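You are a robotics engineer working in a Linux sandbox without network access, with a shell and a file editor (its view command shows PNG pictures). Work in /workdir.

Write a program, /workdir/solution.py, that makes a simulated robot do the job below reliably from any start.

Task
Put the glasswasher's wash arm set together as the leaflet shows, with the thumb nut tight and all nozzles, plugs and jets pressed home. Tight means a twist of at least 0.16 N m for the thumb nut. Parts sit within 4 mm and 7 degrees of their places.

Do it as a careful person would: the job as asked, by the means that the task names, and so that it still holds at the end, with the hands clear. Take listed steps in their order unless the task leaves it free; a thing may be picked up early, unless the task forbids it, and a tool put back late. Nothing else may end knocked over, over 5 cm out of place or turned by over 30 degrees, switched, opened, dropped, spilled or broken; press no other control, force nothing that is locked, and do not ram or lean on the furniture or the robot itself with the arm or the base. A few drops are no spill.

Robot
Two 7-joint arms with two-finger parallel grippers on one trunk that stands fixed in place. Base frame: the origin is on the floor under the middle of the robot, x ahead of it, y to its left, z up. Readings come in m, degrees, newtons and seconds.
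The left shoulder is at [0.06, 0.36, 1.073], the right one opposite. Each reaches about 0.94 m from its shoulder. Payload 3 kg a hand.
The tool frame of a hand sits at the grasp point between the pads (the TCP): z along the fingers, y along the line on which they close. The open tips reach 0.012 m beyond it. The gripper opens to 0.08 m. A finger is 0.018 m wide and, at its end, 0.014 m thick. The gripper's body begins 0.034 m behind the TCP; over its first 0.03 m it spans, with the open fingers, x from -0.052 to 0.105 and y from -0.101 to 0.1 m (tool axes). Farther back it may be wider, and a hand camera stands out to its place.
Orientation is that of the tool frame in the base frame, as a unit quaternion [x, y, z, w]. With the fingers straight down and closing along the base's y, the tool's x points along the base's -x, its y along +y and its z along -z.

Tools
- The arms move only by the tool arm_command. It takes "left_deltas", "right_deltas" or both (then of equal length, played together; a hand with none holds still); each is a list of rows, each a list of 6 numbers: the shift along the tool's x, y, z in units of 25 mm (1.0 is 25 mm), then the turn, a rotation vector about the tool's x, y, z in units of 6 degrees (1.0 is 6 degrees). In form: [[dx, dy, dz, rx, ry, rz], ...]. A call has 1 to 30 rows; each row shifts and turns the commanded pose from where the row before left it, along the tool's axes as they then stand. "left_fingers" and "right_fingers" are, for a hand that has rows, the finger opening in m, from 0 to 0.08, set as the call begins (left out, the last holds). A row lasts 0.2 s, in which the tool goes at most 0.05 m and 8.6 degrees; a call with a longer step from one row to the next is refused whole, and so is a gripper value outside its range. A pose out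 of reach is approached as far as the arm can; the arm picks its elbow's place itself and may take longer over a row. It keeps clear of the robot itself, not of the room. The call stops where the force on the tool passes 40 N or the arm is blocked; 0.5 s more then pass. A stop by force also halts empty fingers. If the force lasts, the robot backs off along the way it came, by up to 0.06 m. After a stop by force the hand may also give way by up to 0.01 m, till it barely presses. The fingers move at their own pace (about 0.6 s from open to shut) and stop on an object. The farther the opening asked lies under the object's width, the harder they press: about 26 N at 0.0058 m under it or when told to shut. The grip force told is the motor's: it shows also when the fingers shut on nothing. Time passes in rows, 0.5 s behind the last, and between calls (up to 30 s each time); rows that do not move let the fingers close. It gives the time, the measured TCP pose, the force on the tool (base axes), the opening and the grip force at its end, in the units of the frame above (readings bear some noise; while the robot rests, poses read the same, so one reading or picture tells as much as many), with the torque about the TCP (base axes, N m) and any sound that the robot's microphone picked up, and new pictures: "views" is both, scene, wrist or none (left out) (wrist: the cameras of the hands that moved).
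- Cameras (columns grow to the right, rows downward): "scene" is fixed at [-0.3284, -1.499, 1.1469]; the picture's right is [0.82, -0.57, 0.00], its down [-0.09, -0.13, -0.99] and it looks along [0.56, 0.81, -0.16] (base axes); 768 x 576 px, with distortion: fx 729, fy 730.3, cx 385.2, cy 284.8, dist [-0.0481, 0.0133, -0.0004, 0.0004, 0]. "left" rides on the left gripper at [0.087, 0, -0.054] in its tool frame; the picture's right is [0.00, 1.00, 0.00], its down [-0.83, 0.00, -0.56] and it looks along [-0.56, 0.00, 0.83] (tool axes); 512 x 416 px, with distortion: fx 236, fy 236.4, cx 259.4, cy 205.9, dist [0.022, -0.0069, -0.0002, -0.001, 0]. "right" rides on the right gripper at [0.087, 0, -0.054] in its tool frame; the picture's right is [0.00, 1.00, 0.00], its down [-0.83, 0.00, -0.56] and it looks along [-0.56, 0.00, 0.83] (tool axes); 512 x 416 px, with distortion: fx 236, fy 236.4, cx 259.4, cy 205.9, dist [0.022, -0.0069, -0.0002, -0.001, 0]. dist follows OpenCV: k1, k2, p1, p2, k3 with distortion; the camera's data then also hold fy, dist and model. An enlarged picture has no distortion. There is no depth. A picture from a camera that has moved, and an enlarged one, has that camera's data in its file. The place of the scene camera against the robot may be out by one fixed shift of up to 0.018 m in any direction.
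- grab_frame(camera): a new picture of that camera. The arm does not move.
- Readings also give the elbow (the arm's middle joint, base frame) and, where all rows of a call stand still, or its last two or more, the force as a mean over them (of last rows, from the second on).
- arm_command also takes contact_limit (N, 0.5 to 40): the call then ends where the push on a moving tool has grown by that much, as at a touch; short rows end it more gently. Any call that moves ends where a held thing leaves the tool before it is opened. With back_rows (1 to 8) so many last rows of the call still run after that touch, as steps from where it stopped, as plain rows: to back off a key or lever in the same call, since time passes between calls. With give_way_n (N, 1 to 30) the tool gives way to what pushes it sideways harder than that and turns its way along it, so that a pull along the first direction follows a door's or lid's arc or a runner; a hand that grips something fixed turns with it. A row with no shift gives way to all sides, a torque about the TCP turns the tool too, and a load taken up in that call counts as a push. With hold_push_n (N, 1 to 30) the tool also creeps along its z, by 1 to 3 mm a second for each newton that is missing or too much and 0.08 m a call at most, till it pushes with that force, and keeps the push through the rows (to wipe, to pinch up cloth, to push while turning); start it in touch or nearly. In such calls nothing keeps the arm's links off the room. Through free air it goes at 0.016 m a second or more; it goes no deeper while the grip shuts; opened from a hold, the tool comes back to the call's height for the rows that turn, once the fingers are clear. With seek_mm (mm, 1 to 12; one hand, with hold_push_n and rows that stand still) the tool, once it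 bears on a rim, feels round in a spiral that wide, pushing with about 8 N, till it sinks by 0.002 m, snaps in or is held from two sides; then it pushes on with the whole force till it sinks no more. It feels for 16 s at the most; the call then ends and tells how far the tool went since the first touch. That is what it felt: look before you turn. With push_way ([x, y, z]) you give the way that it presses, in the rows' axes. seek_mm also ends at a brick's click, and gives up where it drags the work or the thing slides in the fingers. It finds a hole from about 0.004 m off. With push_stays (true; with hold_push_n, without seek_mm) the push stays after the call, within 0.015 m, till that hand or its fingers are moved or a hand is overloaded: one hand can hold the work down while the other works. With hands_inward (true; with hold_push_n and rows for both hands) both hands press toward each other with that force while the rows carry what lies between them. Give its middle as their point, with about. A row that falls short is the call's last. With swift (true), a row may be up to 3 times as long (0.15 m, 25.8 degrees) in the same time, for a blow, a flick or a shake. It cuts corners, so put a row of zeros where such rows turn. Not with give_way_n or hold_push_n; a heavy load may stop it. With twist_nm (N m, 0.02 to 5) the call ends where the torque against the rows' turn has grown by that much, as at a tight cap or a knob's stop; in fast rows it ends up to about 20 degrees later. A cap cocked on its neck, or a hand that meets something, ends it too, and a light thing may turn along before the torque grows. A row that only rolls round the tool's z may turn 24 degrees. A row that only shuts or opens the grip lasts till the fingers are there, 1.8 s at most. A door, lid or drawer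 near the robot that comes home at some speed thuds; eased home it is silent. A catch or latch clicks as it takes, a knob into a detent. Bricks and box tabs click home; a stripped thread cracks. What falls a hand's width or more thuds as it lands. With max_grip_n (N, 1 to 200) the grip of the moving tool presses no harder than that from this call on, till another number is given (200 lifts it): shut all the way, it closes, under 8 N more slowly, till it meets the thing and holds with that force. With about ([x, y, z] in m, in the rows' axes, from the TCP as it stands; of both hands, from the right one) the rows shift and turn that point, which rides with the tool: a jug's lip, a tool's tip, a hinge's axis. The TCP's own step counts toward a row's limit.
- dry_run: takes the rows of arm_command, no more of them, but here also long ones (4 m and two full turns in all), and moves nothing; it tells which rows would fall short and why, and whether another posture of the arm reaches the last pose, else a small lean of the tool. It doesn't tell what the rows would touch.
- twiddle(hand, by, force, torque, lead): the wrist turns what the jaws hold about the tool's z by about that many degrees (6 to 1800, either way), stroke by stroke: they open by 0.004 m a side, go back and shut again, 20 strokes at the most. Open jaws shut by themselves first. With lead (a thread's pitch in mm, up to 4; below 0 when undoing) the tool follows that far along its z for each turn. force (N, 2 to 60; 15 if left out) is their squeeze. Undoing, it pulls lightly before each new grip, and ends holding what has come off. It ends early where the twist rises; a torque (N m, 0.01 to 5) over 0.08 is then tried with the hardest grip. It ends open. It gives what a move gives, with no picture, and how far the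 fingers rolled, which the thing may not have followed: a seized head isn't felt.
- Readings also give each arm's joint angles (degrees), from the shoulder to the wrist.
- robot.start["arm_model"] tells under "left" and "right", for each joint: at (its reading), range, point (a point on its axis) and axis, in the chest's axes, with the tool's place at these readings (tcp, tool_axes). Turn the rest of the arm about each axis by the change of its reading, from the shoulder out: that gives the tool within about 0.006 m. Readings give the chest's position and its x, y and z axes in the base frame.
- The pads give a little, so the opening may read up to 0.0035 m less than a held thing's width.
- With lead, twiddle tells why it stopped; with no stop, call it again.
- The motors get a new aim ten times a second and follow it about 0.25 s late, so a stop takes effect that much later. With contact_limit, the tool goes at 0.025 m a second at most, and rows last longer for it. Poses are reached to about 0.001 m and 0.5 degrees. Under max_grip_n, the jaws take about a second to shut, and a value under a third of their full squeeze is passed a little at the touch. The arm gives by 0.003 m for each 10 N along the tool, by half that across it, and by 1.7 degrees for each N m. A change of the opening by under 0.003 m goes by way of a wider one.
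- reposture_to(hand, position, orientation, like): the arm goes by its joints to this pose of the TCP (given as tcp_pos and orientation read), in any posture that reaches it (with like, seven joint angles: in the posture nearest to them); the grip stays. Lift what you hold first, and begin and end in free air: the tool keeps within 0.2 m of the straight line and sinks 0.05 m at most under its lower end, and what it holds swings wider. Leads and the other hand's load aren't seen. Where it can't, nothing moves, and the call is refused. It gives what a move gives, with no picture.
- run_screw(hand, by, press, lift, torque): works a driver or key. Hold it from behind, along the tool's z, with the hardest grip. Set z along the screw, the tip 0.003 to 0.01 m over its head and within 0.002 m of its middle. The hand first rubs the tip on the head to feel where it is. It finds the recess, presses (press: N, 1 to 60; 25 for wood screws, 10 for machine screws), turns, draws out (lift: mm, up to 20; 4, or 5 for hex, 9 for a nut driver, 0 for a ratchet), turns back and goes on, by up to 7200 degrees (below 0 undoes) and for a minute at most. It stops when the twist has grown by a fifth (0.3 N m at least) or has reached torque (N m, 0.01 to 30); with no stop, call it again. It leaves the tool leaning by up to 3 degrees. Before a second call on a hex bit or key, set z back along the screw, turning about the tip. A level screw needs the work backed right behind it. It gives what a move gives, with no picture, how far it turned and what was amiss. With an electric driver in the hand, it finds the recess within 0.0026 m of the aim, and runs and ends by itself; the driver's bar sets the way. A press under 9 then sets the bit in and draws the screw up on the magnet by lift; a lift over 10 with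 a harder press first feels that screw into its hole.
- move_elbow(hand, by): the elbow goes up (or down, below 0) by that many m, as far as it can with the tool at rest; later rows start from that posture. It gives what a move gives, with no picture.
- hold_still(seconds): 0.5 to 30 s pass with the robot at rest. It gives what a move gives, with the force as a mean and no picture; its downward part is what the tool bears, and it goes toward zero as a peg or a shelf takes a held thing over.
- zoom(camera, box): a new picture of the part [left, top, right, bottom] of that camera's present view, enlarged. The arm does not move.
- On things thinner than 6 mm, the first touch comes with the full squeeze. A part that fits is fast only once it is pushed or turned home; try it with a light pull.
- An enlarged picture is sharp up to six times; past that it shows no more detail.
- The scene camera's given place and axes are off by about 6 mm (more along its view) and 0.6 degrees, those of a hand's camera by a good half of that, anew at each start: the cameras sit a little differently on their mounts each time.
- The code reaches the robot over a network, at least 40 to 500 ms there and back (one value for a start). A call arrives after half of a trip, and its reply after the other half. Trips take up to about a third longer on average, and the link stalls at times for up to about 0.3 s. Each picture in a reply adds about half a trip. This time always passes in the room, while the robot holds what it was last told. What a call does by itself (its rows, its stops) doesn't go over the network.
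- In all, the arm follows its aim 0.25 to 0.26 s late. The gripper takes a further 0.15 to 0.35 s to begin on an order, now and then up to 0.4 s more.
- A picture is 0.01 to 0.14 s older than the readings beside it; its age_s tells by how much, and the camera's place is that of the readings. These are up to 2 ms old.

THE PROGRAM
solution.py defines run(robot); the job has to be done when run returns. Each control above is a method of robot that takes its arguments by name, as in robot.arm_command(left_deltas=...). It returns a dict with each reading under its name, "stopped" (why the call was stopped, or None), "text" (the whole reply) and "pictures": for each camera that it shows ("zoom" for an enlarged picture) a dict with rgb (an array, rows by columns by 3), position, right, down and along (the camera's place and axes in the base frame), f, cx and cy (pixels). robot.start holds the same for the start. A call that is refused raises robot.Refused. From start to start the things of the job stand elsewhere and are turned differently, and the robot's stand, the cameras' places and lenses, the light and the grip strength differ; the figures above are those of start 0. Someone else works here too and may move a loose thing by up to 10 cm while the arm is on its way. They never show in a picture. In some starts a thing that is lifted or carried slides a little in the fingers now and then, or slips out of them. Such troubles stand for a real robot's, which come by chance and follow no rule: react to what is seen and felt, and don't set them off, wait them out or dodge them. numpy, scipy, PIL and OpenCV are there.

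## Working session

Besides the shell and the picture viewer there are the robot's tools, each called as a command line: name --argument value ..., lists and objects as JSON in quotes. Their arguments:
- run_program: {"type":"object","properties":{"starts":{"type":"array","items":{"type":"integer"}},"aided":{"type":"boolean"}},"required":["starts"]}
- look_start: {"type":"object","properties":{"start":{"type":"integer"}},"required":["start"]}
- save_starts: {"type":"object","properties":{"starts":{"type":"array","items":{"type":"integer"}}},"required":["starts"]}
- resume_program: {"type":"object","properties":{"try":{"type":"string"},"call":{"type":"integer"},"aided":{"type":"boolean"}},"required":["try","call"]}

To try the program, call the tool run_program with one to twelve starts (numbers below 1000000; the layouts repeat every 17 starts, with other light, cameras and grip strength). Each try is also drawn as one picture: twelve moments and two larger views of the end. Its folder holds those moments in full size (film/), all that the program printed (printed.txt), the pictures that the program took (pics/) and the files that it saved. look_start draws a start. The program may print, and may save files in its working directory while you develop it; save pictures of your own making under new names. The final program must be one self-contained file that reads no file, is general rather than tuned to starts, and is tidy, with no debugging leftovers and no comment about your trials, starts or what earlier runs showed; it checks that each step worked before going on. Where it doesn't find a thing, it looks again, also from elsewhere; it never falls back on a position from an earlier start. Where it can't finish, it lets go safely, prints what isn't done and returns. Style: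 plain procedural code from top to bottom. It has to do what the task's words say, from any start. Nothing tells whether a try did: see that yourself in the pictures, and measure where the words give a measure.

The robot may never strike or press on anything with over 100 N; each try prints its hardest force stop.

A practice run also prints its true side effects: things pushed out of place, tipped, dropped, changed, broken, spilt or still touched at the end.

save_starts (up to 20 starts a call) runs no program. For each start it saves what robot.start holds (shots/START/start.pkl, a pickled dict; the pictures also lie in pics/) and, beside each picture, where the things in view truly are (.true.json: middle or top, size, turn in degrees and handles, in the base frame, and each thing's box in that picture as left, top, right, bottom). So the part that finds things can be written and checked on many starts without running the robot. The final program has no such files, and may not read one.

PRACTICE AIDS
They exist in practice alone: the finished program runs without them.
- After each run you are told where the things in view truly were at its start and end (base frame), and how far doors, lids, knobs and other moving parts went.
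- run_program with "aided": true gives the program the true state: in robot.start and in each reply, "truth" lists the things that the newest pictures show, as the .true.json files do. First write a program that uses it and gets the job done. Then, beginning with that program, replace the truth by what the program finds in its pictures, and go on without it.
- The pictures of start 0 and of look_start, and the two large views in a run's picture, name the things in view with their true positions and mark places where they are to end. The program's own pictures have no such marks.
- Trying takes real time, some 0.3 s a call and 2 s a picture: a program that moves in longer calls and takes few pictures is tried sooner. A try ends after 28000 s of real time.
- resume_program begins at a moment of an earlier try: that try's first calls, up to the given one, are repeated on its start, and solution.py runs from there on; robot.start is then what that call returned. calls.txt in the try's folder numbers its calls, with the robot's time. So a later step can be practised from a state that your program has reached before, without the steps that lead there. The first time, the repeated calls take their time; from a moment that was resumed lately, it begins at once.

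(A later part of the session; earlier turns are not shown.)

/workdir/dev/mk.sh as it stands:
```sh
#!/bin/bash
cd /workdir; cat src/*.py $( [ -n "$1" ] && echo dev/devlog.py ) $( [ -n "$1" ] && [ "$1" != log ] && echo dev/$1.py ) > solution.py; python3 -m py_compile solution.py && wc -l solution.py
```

```bash
cd /workdir && cat src/70_plan.py src/60_find.py
```

```text
# ---------------------------------------------------------------- choosing how to take and to fit a part

# How high (mm) the fingertips stay above the underside of a part that stands upright.
TIPS = {"strainer": 12, "ring": 1.8, "wash arm": 4, "rinse arm": 3, "nut": 15, "nozzle": 13, "plug": 13, "jet": 12}
# The parts that may be let go above their seat, with a cost for each metre that they then have to fall.
DROP_COSTS = {"strainer": 250, "ring": 30}
YAWS = range(0, 360, 15)
FLIP = pose(rotation=turn([1, 0, 0], 180))
NUT_START_TURN = 225
SPARE_OPENING = 9 * MM
HOVER = 0.055
TIPPING_ROLL = 29


def roll_of(place):
    """How far an arm is rolled about its length."""
    return np.degrees(np.arctan2(place[2, 1], place[2, 2]))


def on_its_side(thing):
    return thing["kind"] in ARMS and abs(roll_of(thing["place"])) > 55


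def span(thing, tool):
    """How wide a thing is between the fingers of a hand at this pose."""
    return np.ptp(apply(inverse(tool) @ thing["place"], skin(thing["kind"]))[:, 1])


def pinch(over, rotation, tips):
    """The tool pose with the middle of the pads over this point and the fingertips' lowest corner at this height."""
    middle = tips + 9 * MM * (abs(rotation[2, 0]) + abs(rotation[2, 2]))
    return pose(np.array([over[0], over[1], middle]) - 3 * MM * rotation[:, 2], rotation)


def flat_arm_grasps(arm):
    """Ways to grip an arm beside its bore, so that the bore is in sight of the camera."""
    ways = []
    for yaw, pitch, aside, rise in itertools.product((0, 180), (0, -12, 10), (0.03, 0.042), (0, 3 * MM)):
        tool = arm["place"] @ pinch(aside * level(yaw), hand_rotation(yaw, pitch), TIPS[arm["kind"]] * MM + rise)
        ways.append((abs(pitch) / 15 + 30 * (aside - 0.03) + 100 * rise, [tool]))
    return ways


def rolled_arm_grasps(arm):
    """Ways to grip an arm that leans on something or lies on its side. The hand may lean along with it."""
    axis, roll = arm["place"][:3, 0], roll_of(arm["place"])
    leans, depths = ((0,), (-3,)) if on_its_side(arm) else ((15, 8, 0), (4, 2, -0.5, -3))
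    ways = []
    for lean, depth, aside, yaw in itertools.product(leans, depths, (0, -0.03, 0.03, -0.06, 0.06), (0, 180)):
        frame = pose(middle_of(arm) + aside * axis, turn(axis, lean * np.sign(roll)))
        tool = frame @ pinch(0 * UP, hand_rotation(bearing(axis) + yaw), -depth * MM)
        raised = off_floor(tool, span(arm, tool) + SPARE_OPENING)
        ways.append((10 * abs(aside) + (depths[0] - depth + distance(raised, tool) / MM) ** 2 / 8, [raised]))
    return ways


def upright_grasps(thing, pitches, yaws):
    """Ways to grip a part that stands. A lifted gaze costs more, as the camera then sees the part edge-on."""
    tips = TIPS[thing["kind"]] * MM
    return [((pitch / 22) ** 2 + max(pitch, 0) / 8 + 400 * rise,
             [thing["place"] @ pinch(0 * UP, hand_rotation(yaw, pitch), tips + rise) for yaw in yaws])
            for rise in (0, 3 * MM) for pitch in pitches]


def upside_down_grasps(thing):
    """Ways to grip a part that stands on its head. Leaning ones allow it to be laid on its side."""
    crown = thing["place"] @ pose(bounds(thing["kind"])[1, 2] * UP) @ FLIP
    return [(100 * tips + 6 * (pitch == 0), [crown @ pinch(0 * UP, hand_rotation(yaw, pitch), tips) for yaw in YAWS])
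            for pitch in (-45, 28, 0) for tips in (2 * MM, 5 * MM)]


def leaning_grasps(peg):
    """Ways to grip a lying peg's head with the hand leaning so far that the peg can be turned upright."""
    head = apply(peg["place"], UP * (stem_of(peg["kind"]) + 11 * MM))
    return [(cost, [pinch(head, hand_rotation(bearing(peg["place"][:3, 2]) + yaw, pitch), floor_at(head) + 1.2 * MM)])
            for cost, yaw, pitch in ((0, 0, -45), (0.5, 180, 27))]


def lying_grasps(thing):
    """Ways to get a lying part out of a tight spot: across it, askew or end to end, and off its middle or higher up."""
    kind, axis, middle = thing["kind"], thing["place"][:3, 2], middle_of(thing)
    floor, highest = floor_at(middle), width_of(kind) / 2 - 1.5 * MM
    shifts = ((0, 0), (0, -3.5), (0, 3.5), (-4, 0), (4, 0))
    ways = []
    for skew, pitch, shift, tips in itertools.product((0, 90, -25, 25), (0, -20, 15), shifts, (1.2 * MM, highest)):
        cost = np.hypot(*shift) / 4 + (skew != 0) + 12 * (tips / width_of(kind)) ** 3
        for yaw in bearing(axis) + skew + np.array([0, 180]):
            over = middle + 4 * MM * axis * (skew != 90) + turn(UP, yaw)[:, :2] @ shift * MM
            ways.append((cost, [pinch(over, hand_rotation(yaw, pitch), floor + tips)]))
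    return sorted(ways, key=first)


def grasps(thing, direct):
    """Ways to grip a thing, as (cost, tool poses that hold it alike). From a direct one it can be fitted at once."""
    kind, rest = thing["kind"], attitude(thing["place"])
    if kind in ARMS and abs(roll_of(thing["place"])) < 20:
        return flat_arm_grasps(thing)
    if kind in ARMS:
        return [] if direct else rolled_arm_grasps(thing)
    if rest == "lying":
        return (leaning_grasps(thing) if kind in PEGS else []) + ([] if direct else lying_grasps(thing))
    if rest == "upside down" and kind in (*PEGS, "nut"):
        return [] if direct else upside_down_grasps(thing)
    pitches = [0] if direct and kind == "nut" else [0, 12, -12, 24, -24, -36, -47]
    if direct:
        return upright_grasps(thing, pitches, YAWS)
    return upright_grasps(thing, pitches + [6, -6, 18, -18, -30], range(0, 360, 5))


def open_seats(kind, any_hole):
    """Where the next part of this kind may go, as (cost, what it goes on, pose). Inner holes are filled first."""
    if kind in PEGS:
        holes = [(distance(seat, arm["place"]), arm, seat) for arm, seat in empty_holes(kind)]
        return [(0, arm, seat) for radius, arm, seat in holes if any_hole or radius < holes[0][0] + 0.01]
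    hub = things_of("hub")[0]
    height = [z for name, z in STACK if name == kind][len(mounted(kind))]
    seat = shifted(hub["place"], height * MM * UP)
    if kind == "wash arm":
        return [(spread_cost(seat, yaw), hub, pose(seat[:3, 3], turn(UP, yaw))) for yaw in range(0, 180, 15)]
    if kind == "rinse arm":
        wash = mounted("wash arm")[0]
        return [(0, wash, pose(seat[:3, 3], wash["place"][:3, :3] @ turn(UP, 90)))]
    return [(0, hub, seat)]


def spread_cost(seat, yaw):
    """A cost for having the wash arm at this bearing: its ends should be alike in reach and not hang over loose parts."""
    place = pose(seat[:3, 3], turn(UP, yaw))
    reach = abs(level(yaw) @ unit((seat[:3, 3] - shoulder("right")) * [1, 1, 0]))
    covered = 0
    for thing in bench["things"]:
        if thing["kind"] in (*PEGS, "ring", "nut") and not thing.get("on"):
            x, y = np.abs(apply(inverse(place), thing["place"][:3, 3])[:2])
            covered += min(np.hypot(max(x - 0.146, 0), y), np.hypot(x, max(y - 0.122, 0))) < 0.055
    return 4 * reach ** 2 + 0.4 * covered + crowding(gap(bounds("wash arm")[None], place, bench["leaflet"]), 0.02)


def release_lift(thing, seat):
    """How far above its seat a part must be let go, lest the spindle meet the palm."""
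    spindle = skin("spindle") + [*seat[:2, 3], bench["table"]]
    tool, lift = seat @ inverse(thing["in hand"]), 0.0
    while thing["kind"] in DROP_COSTS and gap(HAND_BODY, shifted(tool, lift * UP), spindle) < 3.5 * MM:
        lift += 2 * MM
    return lift


def out_of_sight(hand, tool, point, points):
    """Whether any of the points stand between the camera of a hand at this pose and the surroundings of one point."""
    toward = camera_at(hand, tool)[:3, 3] - point
    sight = np.array([[(-4 * MM, -4 * MM, 0.014), (4 * MM, 4 * MM, np.linalg.norm(toward))]])
    return gap(sight, pose(point, turn_between(UP, toward)), points[points[:, 2] > point[2] + 6 * MM]) < 1 * MM


def view_cost(hand, tool, seat, arm, points):
    """A cost for the view of a hole: it is best along the arm, and nothing should stand in the way."""
    blocked = out_of_sight(hand, shifted(tool, 0.012 * UP), seat[:3, 3] + 0.011 * UP, points)
    return 1.5 * (tool[:3, 1] @ arm["place"][:3, 0]) ** 2 + 5 * blocked


def grip_effort(hand, tool, thing, points, bound=np.inf):
    """The effort of gripping a thing. Nothing else may come between the pads, and it should be in sight from above."""
    width = span(thing, tool) + SPARE_OPENING
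    cost = effort(hand, tool, width, points, bound)
    if cost >= bound or gap(np.array([[(-9.5 * MM, -width / 2, 0), (9.5 * MM, width / 2, 0.012)]]), tool, points) < 0:
        return np.inf
    return cost + 5 * out_of_sight(hand, shifted(tool, HOVER * UP), top_of(thing), points)


def fit_to_mount(thing):
    """Whether a part is held square enough to be brought to its seat."""
    kind, axes = thing["kind"], thing["in hand"][:3, :3]
    if thing.get("askew") or (kind in ARMS and abs(axes[1, 2]) > np.sin(np.radians(5))):
        return False
    return angle_between(axes[:, 2], -UP) < (4 if kind == "nut" else 68 if kind in PEGS else 50)


def best_seat(hand, thing, points, bound=np.inf):
    """The easiest seat for a part held like this, as (cost, what it goes on, the part's pose there)."""
    kind, grip = thing["kind"], inverse(thing["in hand"])
    sideways = angle_between(thing["in hand"][:3, 2], -UP) > 40
    options = []
    for cost, base, seat in open_seats(kind, sideways) if fit_to_mount(thing) else ():
        lift = 0.013 if kind == "nut" else 3.5 * MM if sideways and kind in PEGS else release_lift(thing, seat)
        if kind in DROP_COSTS:
            cost += DROP_COSTS[kind] * lift
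            points = points[np.linalg.norm(points[:, :2] - seat[:2, 3], axis=1) > 8 * MM]
        for spin in (0, 180) if kind in ARMS else YAWS:
            place = seat @ pose(rotation=turn(UP, spin))
            tool = shifted(place @ grip, lift * UP)
            turned = strain(hand, tool @ pose(rotation=turn(UP, NUT_START_TURN))) / 4 if kind == "nut" else 0
            if kind != "nut" or 85 < twist(hand, tool) < 135:
                options.append((cost + turned + strain(hand, tool), cost + turned, base, place, tool))
    best = (np.inf, None, None)
    for least, cost, base, place, tool in sorted(options, key=first):
        if least >= min(best[0], bound):
            break
        cost += effort(hand, tool, width_of(kind) + 6 * MM, points, min(best[0], bound) - cost)
        if kind in PEGS and cost < best[0]:
            cost += view_cost(hand, tool, place, base, points)
        best = min(best, (cost, base, place), key=first)
    return best


def easiest_grip(hand, tools, thing, points, bound):
    """The tool pose that grips a thing with the least effort, as (effort, pose)."""
    best = (np.inf, None)
    for least, tool in sorted(((strain(hand, tool), tool) for tool in tools), key=first):
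        if least < min(best[0], bound):
            best = min(best, (grip_effort(hand, tool, thing, points, min(best[0], bound)), tool), key=first)
    return best


def best_grasp(thing, direct):
    """The easiest grip of a loose thing, as (cost, hand, tool pose). A direct one also reckons with fitting it."""
    points = obstacles(but=thing)
    best = (np.inf, None, None)
    for (cost, tools), hand in itertools.product(grasps(thing, direct), HANDS):
        if cost < best[0]:
            more, tool = easiest_grip(hand, tools, thing, points, best[0] - cost)
            cost += more
            if direct and cost < best[0]:
                held = {**thing, "in hand": inverse(tool) @ thing["place"]}
                cost += best_seat(hand, held, points, best[0] - cost)[0]
            best = min(best, (cost, hand, tool), key=first)
    return best


def best_spin(planner):
    """The planner's best result, and by how many degrees the mounted arms should be turned first to get it."""
    best, chosen = planner(), 0
    best_cost = best[0]
    for wash in mounted("wash arm"):
        home = wash["place"]
        for spin in (25, -25, 50, -50, 80, -80):
            bother = 3 + abs(spin) / 80
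            put_at(wash, home @ pose(rotation=turn(UP, spin)))
            if best_cost > bother + 2 and gap(bounds("wash arm")[None], wash["place"], bench["leaflet"]) > 8 * MM:
                plan = planner()
                if plan[0] + bother < best_cost:
                    best, best_cost, chosen = plan, plan[0] + bother, spin
        put_at(wash, home)
    return best, chosen


def lies_on_table(kind, place):
    return on_table(apply(place, corners_of(bounds(kind)[None])), 0.025).all()


def laying_lean(thing):
    """The hand's pitch and roll for putting its load down, and what will point up (tool frame) once that rests.

    An arm that is held on its side is set down so far rolled that it can be eased over onto its back.
    """
    axes = thing["in hand"][:3, :3]
    if thing["kind"] in ARMS:
        roll = -TIPPING_ROLL * np.sign(axes[1, 2]) * (abs(axes[1, 2]) > 0.82)
        return -wrap(np.degrees(np.arctan2(axes[2, 0], axes[0, 0])), 180), roll, axes[:, 2]
    upright = np.degrees(np.arctan2(-axes[0, 2], -axes[2, 2])) if abs(axes[1, 2]) < 0.7 else 0
    pitch = upright if -52 < upright < 34 or thing["kind"] in DROP_COSTS else upright - 90 * np.sign(upright)
    pitch = np.clip(pitch, -47, 30)
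    upward = hand_rotation(0, pitch)[2]
    along = upward @ axes[:, 2]
    return pitch, 0, np.sign(along) * axes[:, 2] if abs(along) > 0.7 else upward - along * axes[:, 2]


def retake_cost(thing, points, bound):
    """A cost for taking up again a part that rests like this."""
    return min((cost + easiest_grip(hand, tools, thing, points, bound)[0]
                for cost, tools in grasps(thing, True) for hand in HANDS), default=0)


def best_resting_place(hand, thing):
    """Where to put a part down so that it can be taken up again to be fitted, as (tool pose, the part's pose)."""
    kind, points, width = thing["kind"], obstacles(), opening(hand) + SPARE_OPENING
    pitch, roll, upward = laying_lean(thing)
    best = (np.inf, None, None)
    for spot_cost, spot in free_spots(tcp(hand)[:3, 3])[:150]:
        if spot_cost + 1.5 > best[0]:
            break
        for yaw in range(0, 360, 30):
            rotation = hand_rotation(yaw, pitch, roll)
            held = rotation @ thing["in hand"][:3, :3]
            tool = off_floor(rested(kind, spot, held) @ inverse(thing["in hand"]), width)
            cost = spot_cost + effort(hand, tool, width, points, best[0] - spot_cost, thing)
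            middle = spot + 0.012 * np.sign(roll) * unit(rotation[:, 1] * [1, 1, 0])
            place = rested(kind, middle, turn_between(rotation @ upward, UP) @ held)
            cost += crowding(gap(bounds(kind)[None], place, points), 0.015)
            if cost < best[0] and lies_on_table(kind, place):
                cost += retake_cost({"kind": kind, "place": place}, points, best[0] - cost)
                best = min(best, (cost, tool, place), key=first)
    if best[1] is None:
        raise Trouble(f"there is no room to put the {kind} down")
    return best[1:]


# ---------------------------------------------------------------- telling things by their colour and outline

HUES = {"nozzle": (195, 250), "plug": (-20, 18), "jet": (26, 116), "tray": (116, 170)}
GRID = 2 * MM
# A part on its side lies level or, if it is short enough, also dips onto its foot by so many degrees.
DIPS = {"plug": (0, 25), "nut": (0, 20)}


def hsv(view):
    if "hsv" not in view:
        view["hsv"] = cv2.cvtColor(smooth(view) * rig["white"][view["hand"]] / 255, cv2.COLOR_RGB2HSV)
    return np.moveaxis(view["hsv"], -1, 0)


def coloured(view, kind):
    """Which pixels have the colour of this kind of thing."""
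    hue, saturation, value = hsv(view)
    if kind in HUES:
        low, high = HUES[kind]
        return (np.abs(wrap(hue - (low + high) / 2)) < (high - low) / 2) & (saturation > 0.28) & (value > 0.06)
    if kind in ("nut", "strainer"):
        span = int(0.09 * view["f"] / (view["camera"][2, 3] - bench["table"]))
        return (saturation < 0.25) & (value < 0.75 * cv2.blur(value, (span, span)))
    return saturation < 0.2


def cover(view, bodies):
    """The pixels that these convex bodies, each given by its points, cover in a view."""
    mask = np.zeros(view["rgb"].shape[:2], np.uint8)
    for body in bodies:
        corners = cv2.convexHull(np.round(project(view, body) * 16).astype(np.int32))
        cv2.fillConvexPoly(mask, corners, 1, shift=4)
    return mask > 0


def bodies_of(shape, place):
    rings = [circle(*ring, 2 * MM) for ring in shape["profile"]]
    bodies = [corners_of(box[None]) for box in shape["boxes"]] + [np.vstack(pair) for pair in zip(rings, rings[1:])]
    return [apply(place, body) for body in bodies]


def grown(mask, pixels):
    return cv2.dilate(mask.astype(np.uint8), np.ones((2 * pixels + 1, 2 * pixels + 1))) > 0


def middle_pixel(mask):
    return np.argwhere(mask).mean(axis=0)[::-1]


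def hidden(view, things):
    """The pixels that show the fingers, their load, the leaflet or one of these things, but for the hub's foot."""
    bodies = [bench["leaflet"]]
    for shape, place in view["in front"]:
        bodies += bodies_of(shape, place)
    for thing in things:
        bodies += bodies_of(SHAPES[thing["kind"]], thing["place"])[3 * (thing["kind"] == "hub"):]
    return grown(cover(view, bodies), 4) | (view["rgb"].max(axis=-1) == 0)


def rested(kind, middle, rotation):
    """The pose of a thing, turned like this, that rests on the floor under this middle."""
    position = middle - rotation @ bounds(kind).mean(axis=0)
    position[2] = floor_at(middle) - (skin(kind) @ rotation[2]).min()
    return pose(position, rotation)


def attitude(place):
    return "upright" if place[2, 2] > 0.75 else "upside down" if place[2, 2] < -0.75 else "lying"


def on_table(points, margin=0.0):
    local = apply(inverse(bench["station"]), points)
    return (local[..., 0] > margin - 0.22) & (local[..., 0] < 0.42 - margin) & (np.abs(local[..., 1]) < 0.62 - margin)


def patches(view, kind, known):
    """The patches of a view that have the colour and about the size of this kind of small part."""
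    free = ~hidden(view, known)
    mask = cv2.morphologyEx(cv2.medianBlur(np.uint8(coloured(view, kind) & free), 3), cv2.MORPH_CLOSE, np.ones((3, 3)))
    count, labels, stats, middles = cv2.connectedComponentsWithStats(mask)
    low, high = bounds(kind)
    found = []
    for label in range(1, count):
        point = at_height(view, middles[label], bench["table"] + 0.014)
        scale = view["f"] / apply(inverse(view["camera"]), point)[2]
        if on_table(point) and 0.3 < stats[label, 4] / ((high - low)[0] * scale) ** 2 < 5:
            corner = np.maximum(middles[label] - 0.03 * scale, 0).astype(int)
            window = tuple(slice(start, start + int(0.06 * scale)) for start in corner[::-1])
            own = binary_fill_holes(labels[window] == label)
            if own.any():
                found.append({"point": point, "mask": own, "free": free[window], "rgb": own, "f": view["f"],
                              "camera": view["camera"], "middle": view["middle"] - corner})
    return found


def drawn_on(patch, kind, place):
    return cover(patch, bodies_of(SHAPES[kind], place)) & patch["free"]


def agreement(patch, kind, place):
    """How well (0 to 1) a part at this place would make the patch."""
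    drawn = drawn_on(patch, kind, place)
    return (drawn & patch["mask"]).sum() / (drawn | patch["mask"]).sum()


def lay_onto(kind, rotation, patch):
    """Where a part that rests turned like this must be to make the patch, and how well the outlines then agree."""
    place = rested(kind, patch["point"], rotation)
    for _ in range(2):
        drawn = drawn_on(patch, kind, place)
        if drawn.any():
            here, there = at_height(patch, [middle_pixel(drawn), middle_pixel(patch["mask"])], patch["point"][2])
            place = rested(kind, apply(place, bounds(kind).mean(axis=0)) + there - here, rotation)
    return place, agreement(patch, kind, place)


def resting_poses(kind, seen):
    """The ways a small part may rest, with how well each explains these patches of it. The best comes first."""
    rotations = [np.eye(3), turn([1, 0, 0], 180)]
    rotations += [turn(UP, yaw) @ turn([0, 1, 0], 90 - dip) for yaw in range(0, 360, 12) for dip in DIPS.get(kind, [0])]
    poses = []
    for rotation in rotations:
        places, agreements = zip(*[lay_onto(kind, rotation, patch) for patch in seen])
        poses.append((np.mean(agreements) + 0.04 * (rotation[2, 2] > 0.9), places[0]))
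    return sorted(poses, key=first, reverse=True)


def find_small(kind, views, known):
    """Nozzles, plugs, jets or the nut, as a list of (how sure, pose)."""
    found = [patch for view in views for patch in patches(view, kind, known)]
    found.sort(key=lambda patch: np.linalg.norm(patch["point"] - patch["camera"][:3, 3]))
    results = []
    while found:
        same = [np.linalg.norm(patch["point"] - found[0]["point"]) < 0.015 for patch in found]
        results.append(resting_poses(kind, list(itertools.compress(found, same))[:3])[0])
        found = list(itertools.compress(found, np.logical_not(same)))
    return results


def edges_from_above(views, height, known):
    """A grid over the bench at this height, with the views' edges on it and the share of green."""
    xs, ys = np.meshgrid(np.arange(-0.24, 0.44, GRID), np.arange(-0.7, 0.7, GRID))
    grid = np.dstack([xs, ys, np.full(xs.shape, height)]) + bench["station"][:3, 3]
    total, weights = 0, 1e-4
    for view in views:
        pixels = project(view, grid)
        free = sample(np.float32(~hidden(view, known)), pixels) > 0.99
        weight = free * np.exp(-((grid - view["camera"][:3, 3])[..., :2] ** 2).sum(axis=-1, keepdims=True) / 0.22 ** 2)
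        layers = [edge_field(sample(smooth(view), pixels)), sample(np.float32(coloured(view, "tray")), pixels)]
        total, weights = total + weight * np.dstack(layers), weights + weight
    return grid, cv2.GaussianBlur(np.float32(total / weights), (0, 0), 1.2)


def likely_spots(kind, roll, views, known, count):
    """Where the edges of a part's upper face best match the edges seen from above, as a list of poses."""
    points, ways = (vectors @ turn([1, 0, 0], roll).T for vectors in outline(SHAPES[kind], 5 * UP, 1 * MM))
    points -= [0, points[:, 1].mean(), min(points[:, 2].min(), 0)]
    top = {"hub": 12 * MM, "wash arm": 16 * MM, "nut": 25.8 * MM}.get(kind, points[:, 2].max())
    grid, layers = edges_from_above(views, top + (6 if kind in ARMS else 2) * MM, known)
    on_top = (np.abs(points[:, 2] - top) < 1.5 * MM) & (np.abs(ways[:, 2]) < 0.1)
    points, ways = points[on_top], ways[on_top]
    reach = int(np.linalg.norm(points[:, :2], axis=1).max() / GRID) + 2
    layers = cv2.copyMakeBorder(layers, reach, reach, reach, reach, cv2.BORDER_CONSTANT)
    best, yaws = np.full(grid.shape[:2], -1.0), np.zeros(grid.shape[:2])
    for yaw in range(0, 180, 2) if kind in ARMS else [0]:
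        kernel = np.zeros((2 * reach + 1, 2 * reach + 1, 3), np.float32)
        wx, wy, _ = (ways @ turn(UP, yaw).T).T
        for share, values in ((1, [wy * wy - wx * wx, -2 * wx * wy, 0 * wx]), (0.75, [0 * wx, 0 * wx, 0 * wx - 0.15])):
            columns, rows, _ = np.round(points * share @ turn(UP, yaw).T / GRID).astype(int).T + reach
            np.add.at(kernel, (rows, columns), np.transpose(values) / len(points))
        score = cv2.matchTemplate(layers, kernel, cv2.TM_CCORR)
        yaws[score > best] = yaw
        best = np.maximum(best, score)
    best[~on_table(grid, 0.014)] = -1
    spots = []
    for _ in range(count):
        at = np.unravel_index(best.argmax(), best.shape)
        spots.append(rested(kind, grid[at], turn(UP, yaws[at]) @ turn([1, 0, 0], roll)))
        best[np.linalg.norm(grid - grid[at], axis=-1) < 0.02 + reach * GRID / 3] = -1
    return spots


def nearest(views, point, count=2):
    return sorted(views, key=lambda view: np.linalg.norm(view["camera"][:3, 3] - point))[:count]


def colour_match(kind, place, view):
    """How well (0 to 1) a part's outline, put at this place, is filled with its colour. Of a peg, its head counts."""
    drawn = cover(view, bodies_of(SHAPES[kind], place)[3 * (kind in PEGS):])
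    enough = 0.8 if kind in (*ARMS, "hub") else 0.45
    return min(coloured(view, kind)[drawn].mean() / enough, 1) if drawn.any() else 0.0


def rolled(kind, place, degrees):
    middle = pose([0, 0, section_of(kind)[1] / 2])
    return place @ middle @ pose(rotation=turn([1, 0, 0], degrees)) @ inverse(middle)


def edge_support(shape, place, views):
    """The share of a shape's edges, put at this place, that the views show."""
    return refine(shape, place, views, np.full(6, 1e-6), np.eye(3), (), place)[1]


def fit_arm(kind, spot, rolls, views):
    """How sure it is that an arm lies near this spot, rolled by about one of these angles, and its pose."""
    axes = turn(UP, bearing(spot[:3, 0]))
    best = (None, -1)
    for roll in rolls:
        start = rolled(kind, shifted(spot, 4 * MM * UP), roll)
        best = max(best, fit(SHAPES[kind], start, views, (8, 6, 8), (18, 3, 2), axes), key=second)
        if best[1] > 0.87:
            break
    lines = SHAPES[kind]["lines"]
    ends = dict(SHAPES[kind], rims=[], lines=lines[np.abs(lines[:, :, 0].mean(axis=1)) > 0.1])
    return best[1] * min(edge_support(ends, best[0], views) / 0.5, 1), best[0]


def find_large(kind, views, known):
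    """The hub, the arms, the strainer, the rings or the nut, as a list of (how sure, pose)."""
    results = []
    for roll in (0, 90) if kind == "rinse arm" else (0,):
        for spot in likely_spots(kind, roll, views, known, 2 * COUNTS[kind] + 1):
            near = nearest(views, spot[:3, 3])
            if kind in ARMS:
                sure, place = fit_arm(kind, spot, (0,) if roll else (0, 35, -35), near)
            else:
                spot[2, 3] = bench["table"] if kind == "hub" else spot[2, 3]
                sure, place = max((fit(SHAPES[kind], spot, [view], (5, 5, 0), 0)[::-1] for view in near), key=first)
            results.append((sure * colour_match(kind, place, near[0]), place))
            if sum(sure > 0.78 for sure, _ in results) == COUNTS[kind]:
                return results
    return results
```

```bash
cd /workdir && dev/mk.sh && cat dev/p2.py | head -60 && cd dev && time python3 p2.py 0 3 2>&1 | tail -60
```

```text
2368 solution.py
from off import *
def desc(tool,hand):
    z=tool[:3,2]; return f"tw{twist(hand,tool):.0f} lean{angle_between(z,-UP):.0f}"
for s in map(int,sys.argv[1:]):
    b,r=pickle.load(open(f'/workdir/dev/bench{s}.pkl','rb')); bench.clear(); bench.update(b); rig.update(r)
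    rig['aim']={h:pose([.33,.47*SIDE[h],1.07],hand_rotation()) for h in HANDS}
    def sethand(h,p,w):
        rig['aim'][h]=p; rig['reading'].update({h+'_tcp_pos':p[:3,3],h+'_orientation':Rotation.from_matrix(p[:3,:3]).as_quat(),h+'_grip_width':w})
    for h in HANDS: sethand(h,rig['aim'][h],.08)
    inv={1:'plug',5:'jet',7:'nozzle'}.get(s)
    if inv: th=things_of(inv)[0]; th['place']=rested(inv,middle_of(th),turn([1,0,0],180))
    print('== start',s,things_of('hub')[0]['place'][:3,3]); T0=time.time()
    for kind in [k for k,_ in STACK]+[k for k in PEGS for _ in range(COUNTS[k])]:
        thing=next_part(kind); o=f'{kind:9s}'; odd=False
        for rnd in range(5):
            t0=time.time()
            for direct in (True,False):
                (cost,hand,tool),spin=best_spin(lambda:best_grasp(thing,direct))
                if cost<(12+6*rnd if direct else np.inf): break
            o+=f" | {attitude(thing['place'])[:3]} {'D' if direct else 'I'} {cost:.1f} {hand} spin{spin} {desc(tool,hand) if tool is not None else ''} {time.time()-t0:.1f}s"
            odd|=cost>5 or spin!=0 or not direct or attitude(thing['place'])!='upright'
            if tool is None:
                pts=obstacles(but=thing); way=max([0.025*level(y) for y in YAWS],key=lambda way: sum(gap(bounds(kind)[None], shifted(thing["place"], sh * way), pts) for sh in (0.25, 0.5, 1)))
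                thing['place']=shifted(thing['place'],0.6*way); o+=f' DRAG {way.round(3)}'; continue
            if spin: w=mounted('wash arm')[0]; put_at(w,w['place']@pose(rotation=turn(UP,spin)))
            thing.update({'held':hand,'in hand':inverse(tool)@thing['place']}); sethand(hand,shifted(tool,.035*UP),span(thing,tool))
            t0=time.time(); (cost,base,seat),spin=best_spin(lambda:best_seat(hand,thing,obstacles()))
            if np.isfinite(cost):
                odd|=spin!=0
                if spin: w=mounted('wash arm')[0]; put_at(w,w['place']@pose(rotation=turn(UP,spin))); cost,base,seat=best_seat(hand,thing,obstacles())
                t1=time.time(); way=route(hand,tool_for(thing,seat,.05),opening(hand))
                o+=f" -> {cost:.1f} spin{spin} {desc(tool_for(thing,seat),hand)} {t1-t0:.1f}s route {time.time()-t1:.1f}s"+(f" yaw{bearing(seat[:3,0]):.0f}" if kind in ARMS else '')
                thing.update(held=None,on=base,place=seat); break
            tool,place=best_resting_place(hand,thing); o+=f" -> down {desc(tool,hand)} {place[:3,3].round(2)} {time.time()-t0:.1f}s"
            thing.update(held=None,place=place)
        if odd: print(o,flush=True)
    print(f'   total {time.time()-T0:.0f}s',flush=True)
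== start 0 [ 0.662 -0.055  0.74 ]
strainer  | upr D 5.8 left spin0 tw-127 lean47 0.9s -> 0.1 spin0 tw-55 lean47 0.0s route 1.1s
   total 20s
== start 3 [0.594 0.062 0.74 ]
rinse arm | lyi I 2.0 left spin-25 tw61 lean15 3.9s -> down tw-127 lean0 [0.63 0.27 0.74] 1.3s | upr D 0.3 left spin0 tw53 lean0 0.0s -> 0.2 spin0 tw-84 lean0 0.0s route 1.0s yaw-160
jet       | lyi I 4.5 right spin0 tw-34 lean0 2.3s -> down tw-17 lean0 [ 0.84 -0.32  0.75] 1.3s | lyi D 2.7 right spin0 tw8 lean27 0.2s -> 2.1 spin0 tw67 lean63 0.2s route 0.5s
jet       | lyi I inf None spin0  6.8s DRAG [-0.006  0.024  0.   ] | lyi I 1.9 right spin0 tw-40 lean15 0.7s -> down tw50 lean0 [ 0.84 -0.43  0.75] 0.5s | lyi D 4.9 right spin0 tw140 lean45 0.2s -> 2.4 spin0 tw30 lean45 0.1s route 0.8s
   total 39s
real	1m0.236s
user	0m56.955s
sys	0m0.706s
```

```bash
cd /workdir && dev/mk.sh log
```

```text
2459 solution.py
```

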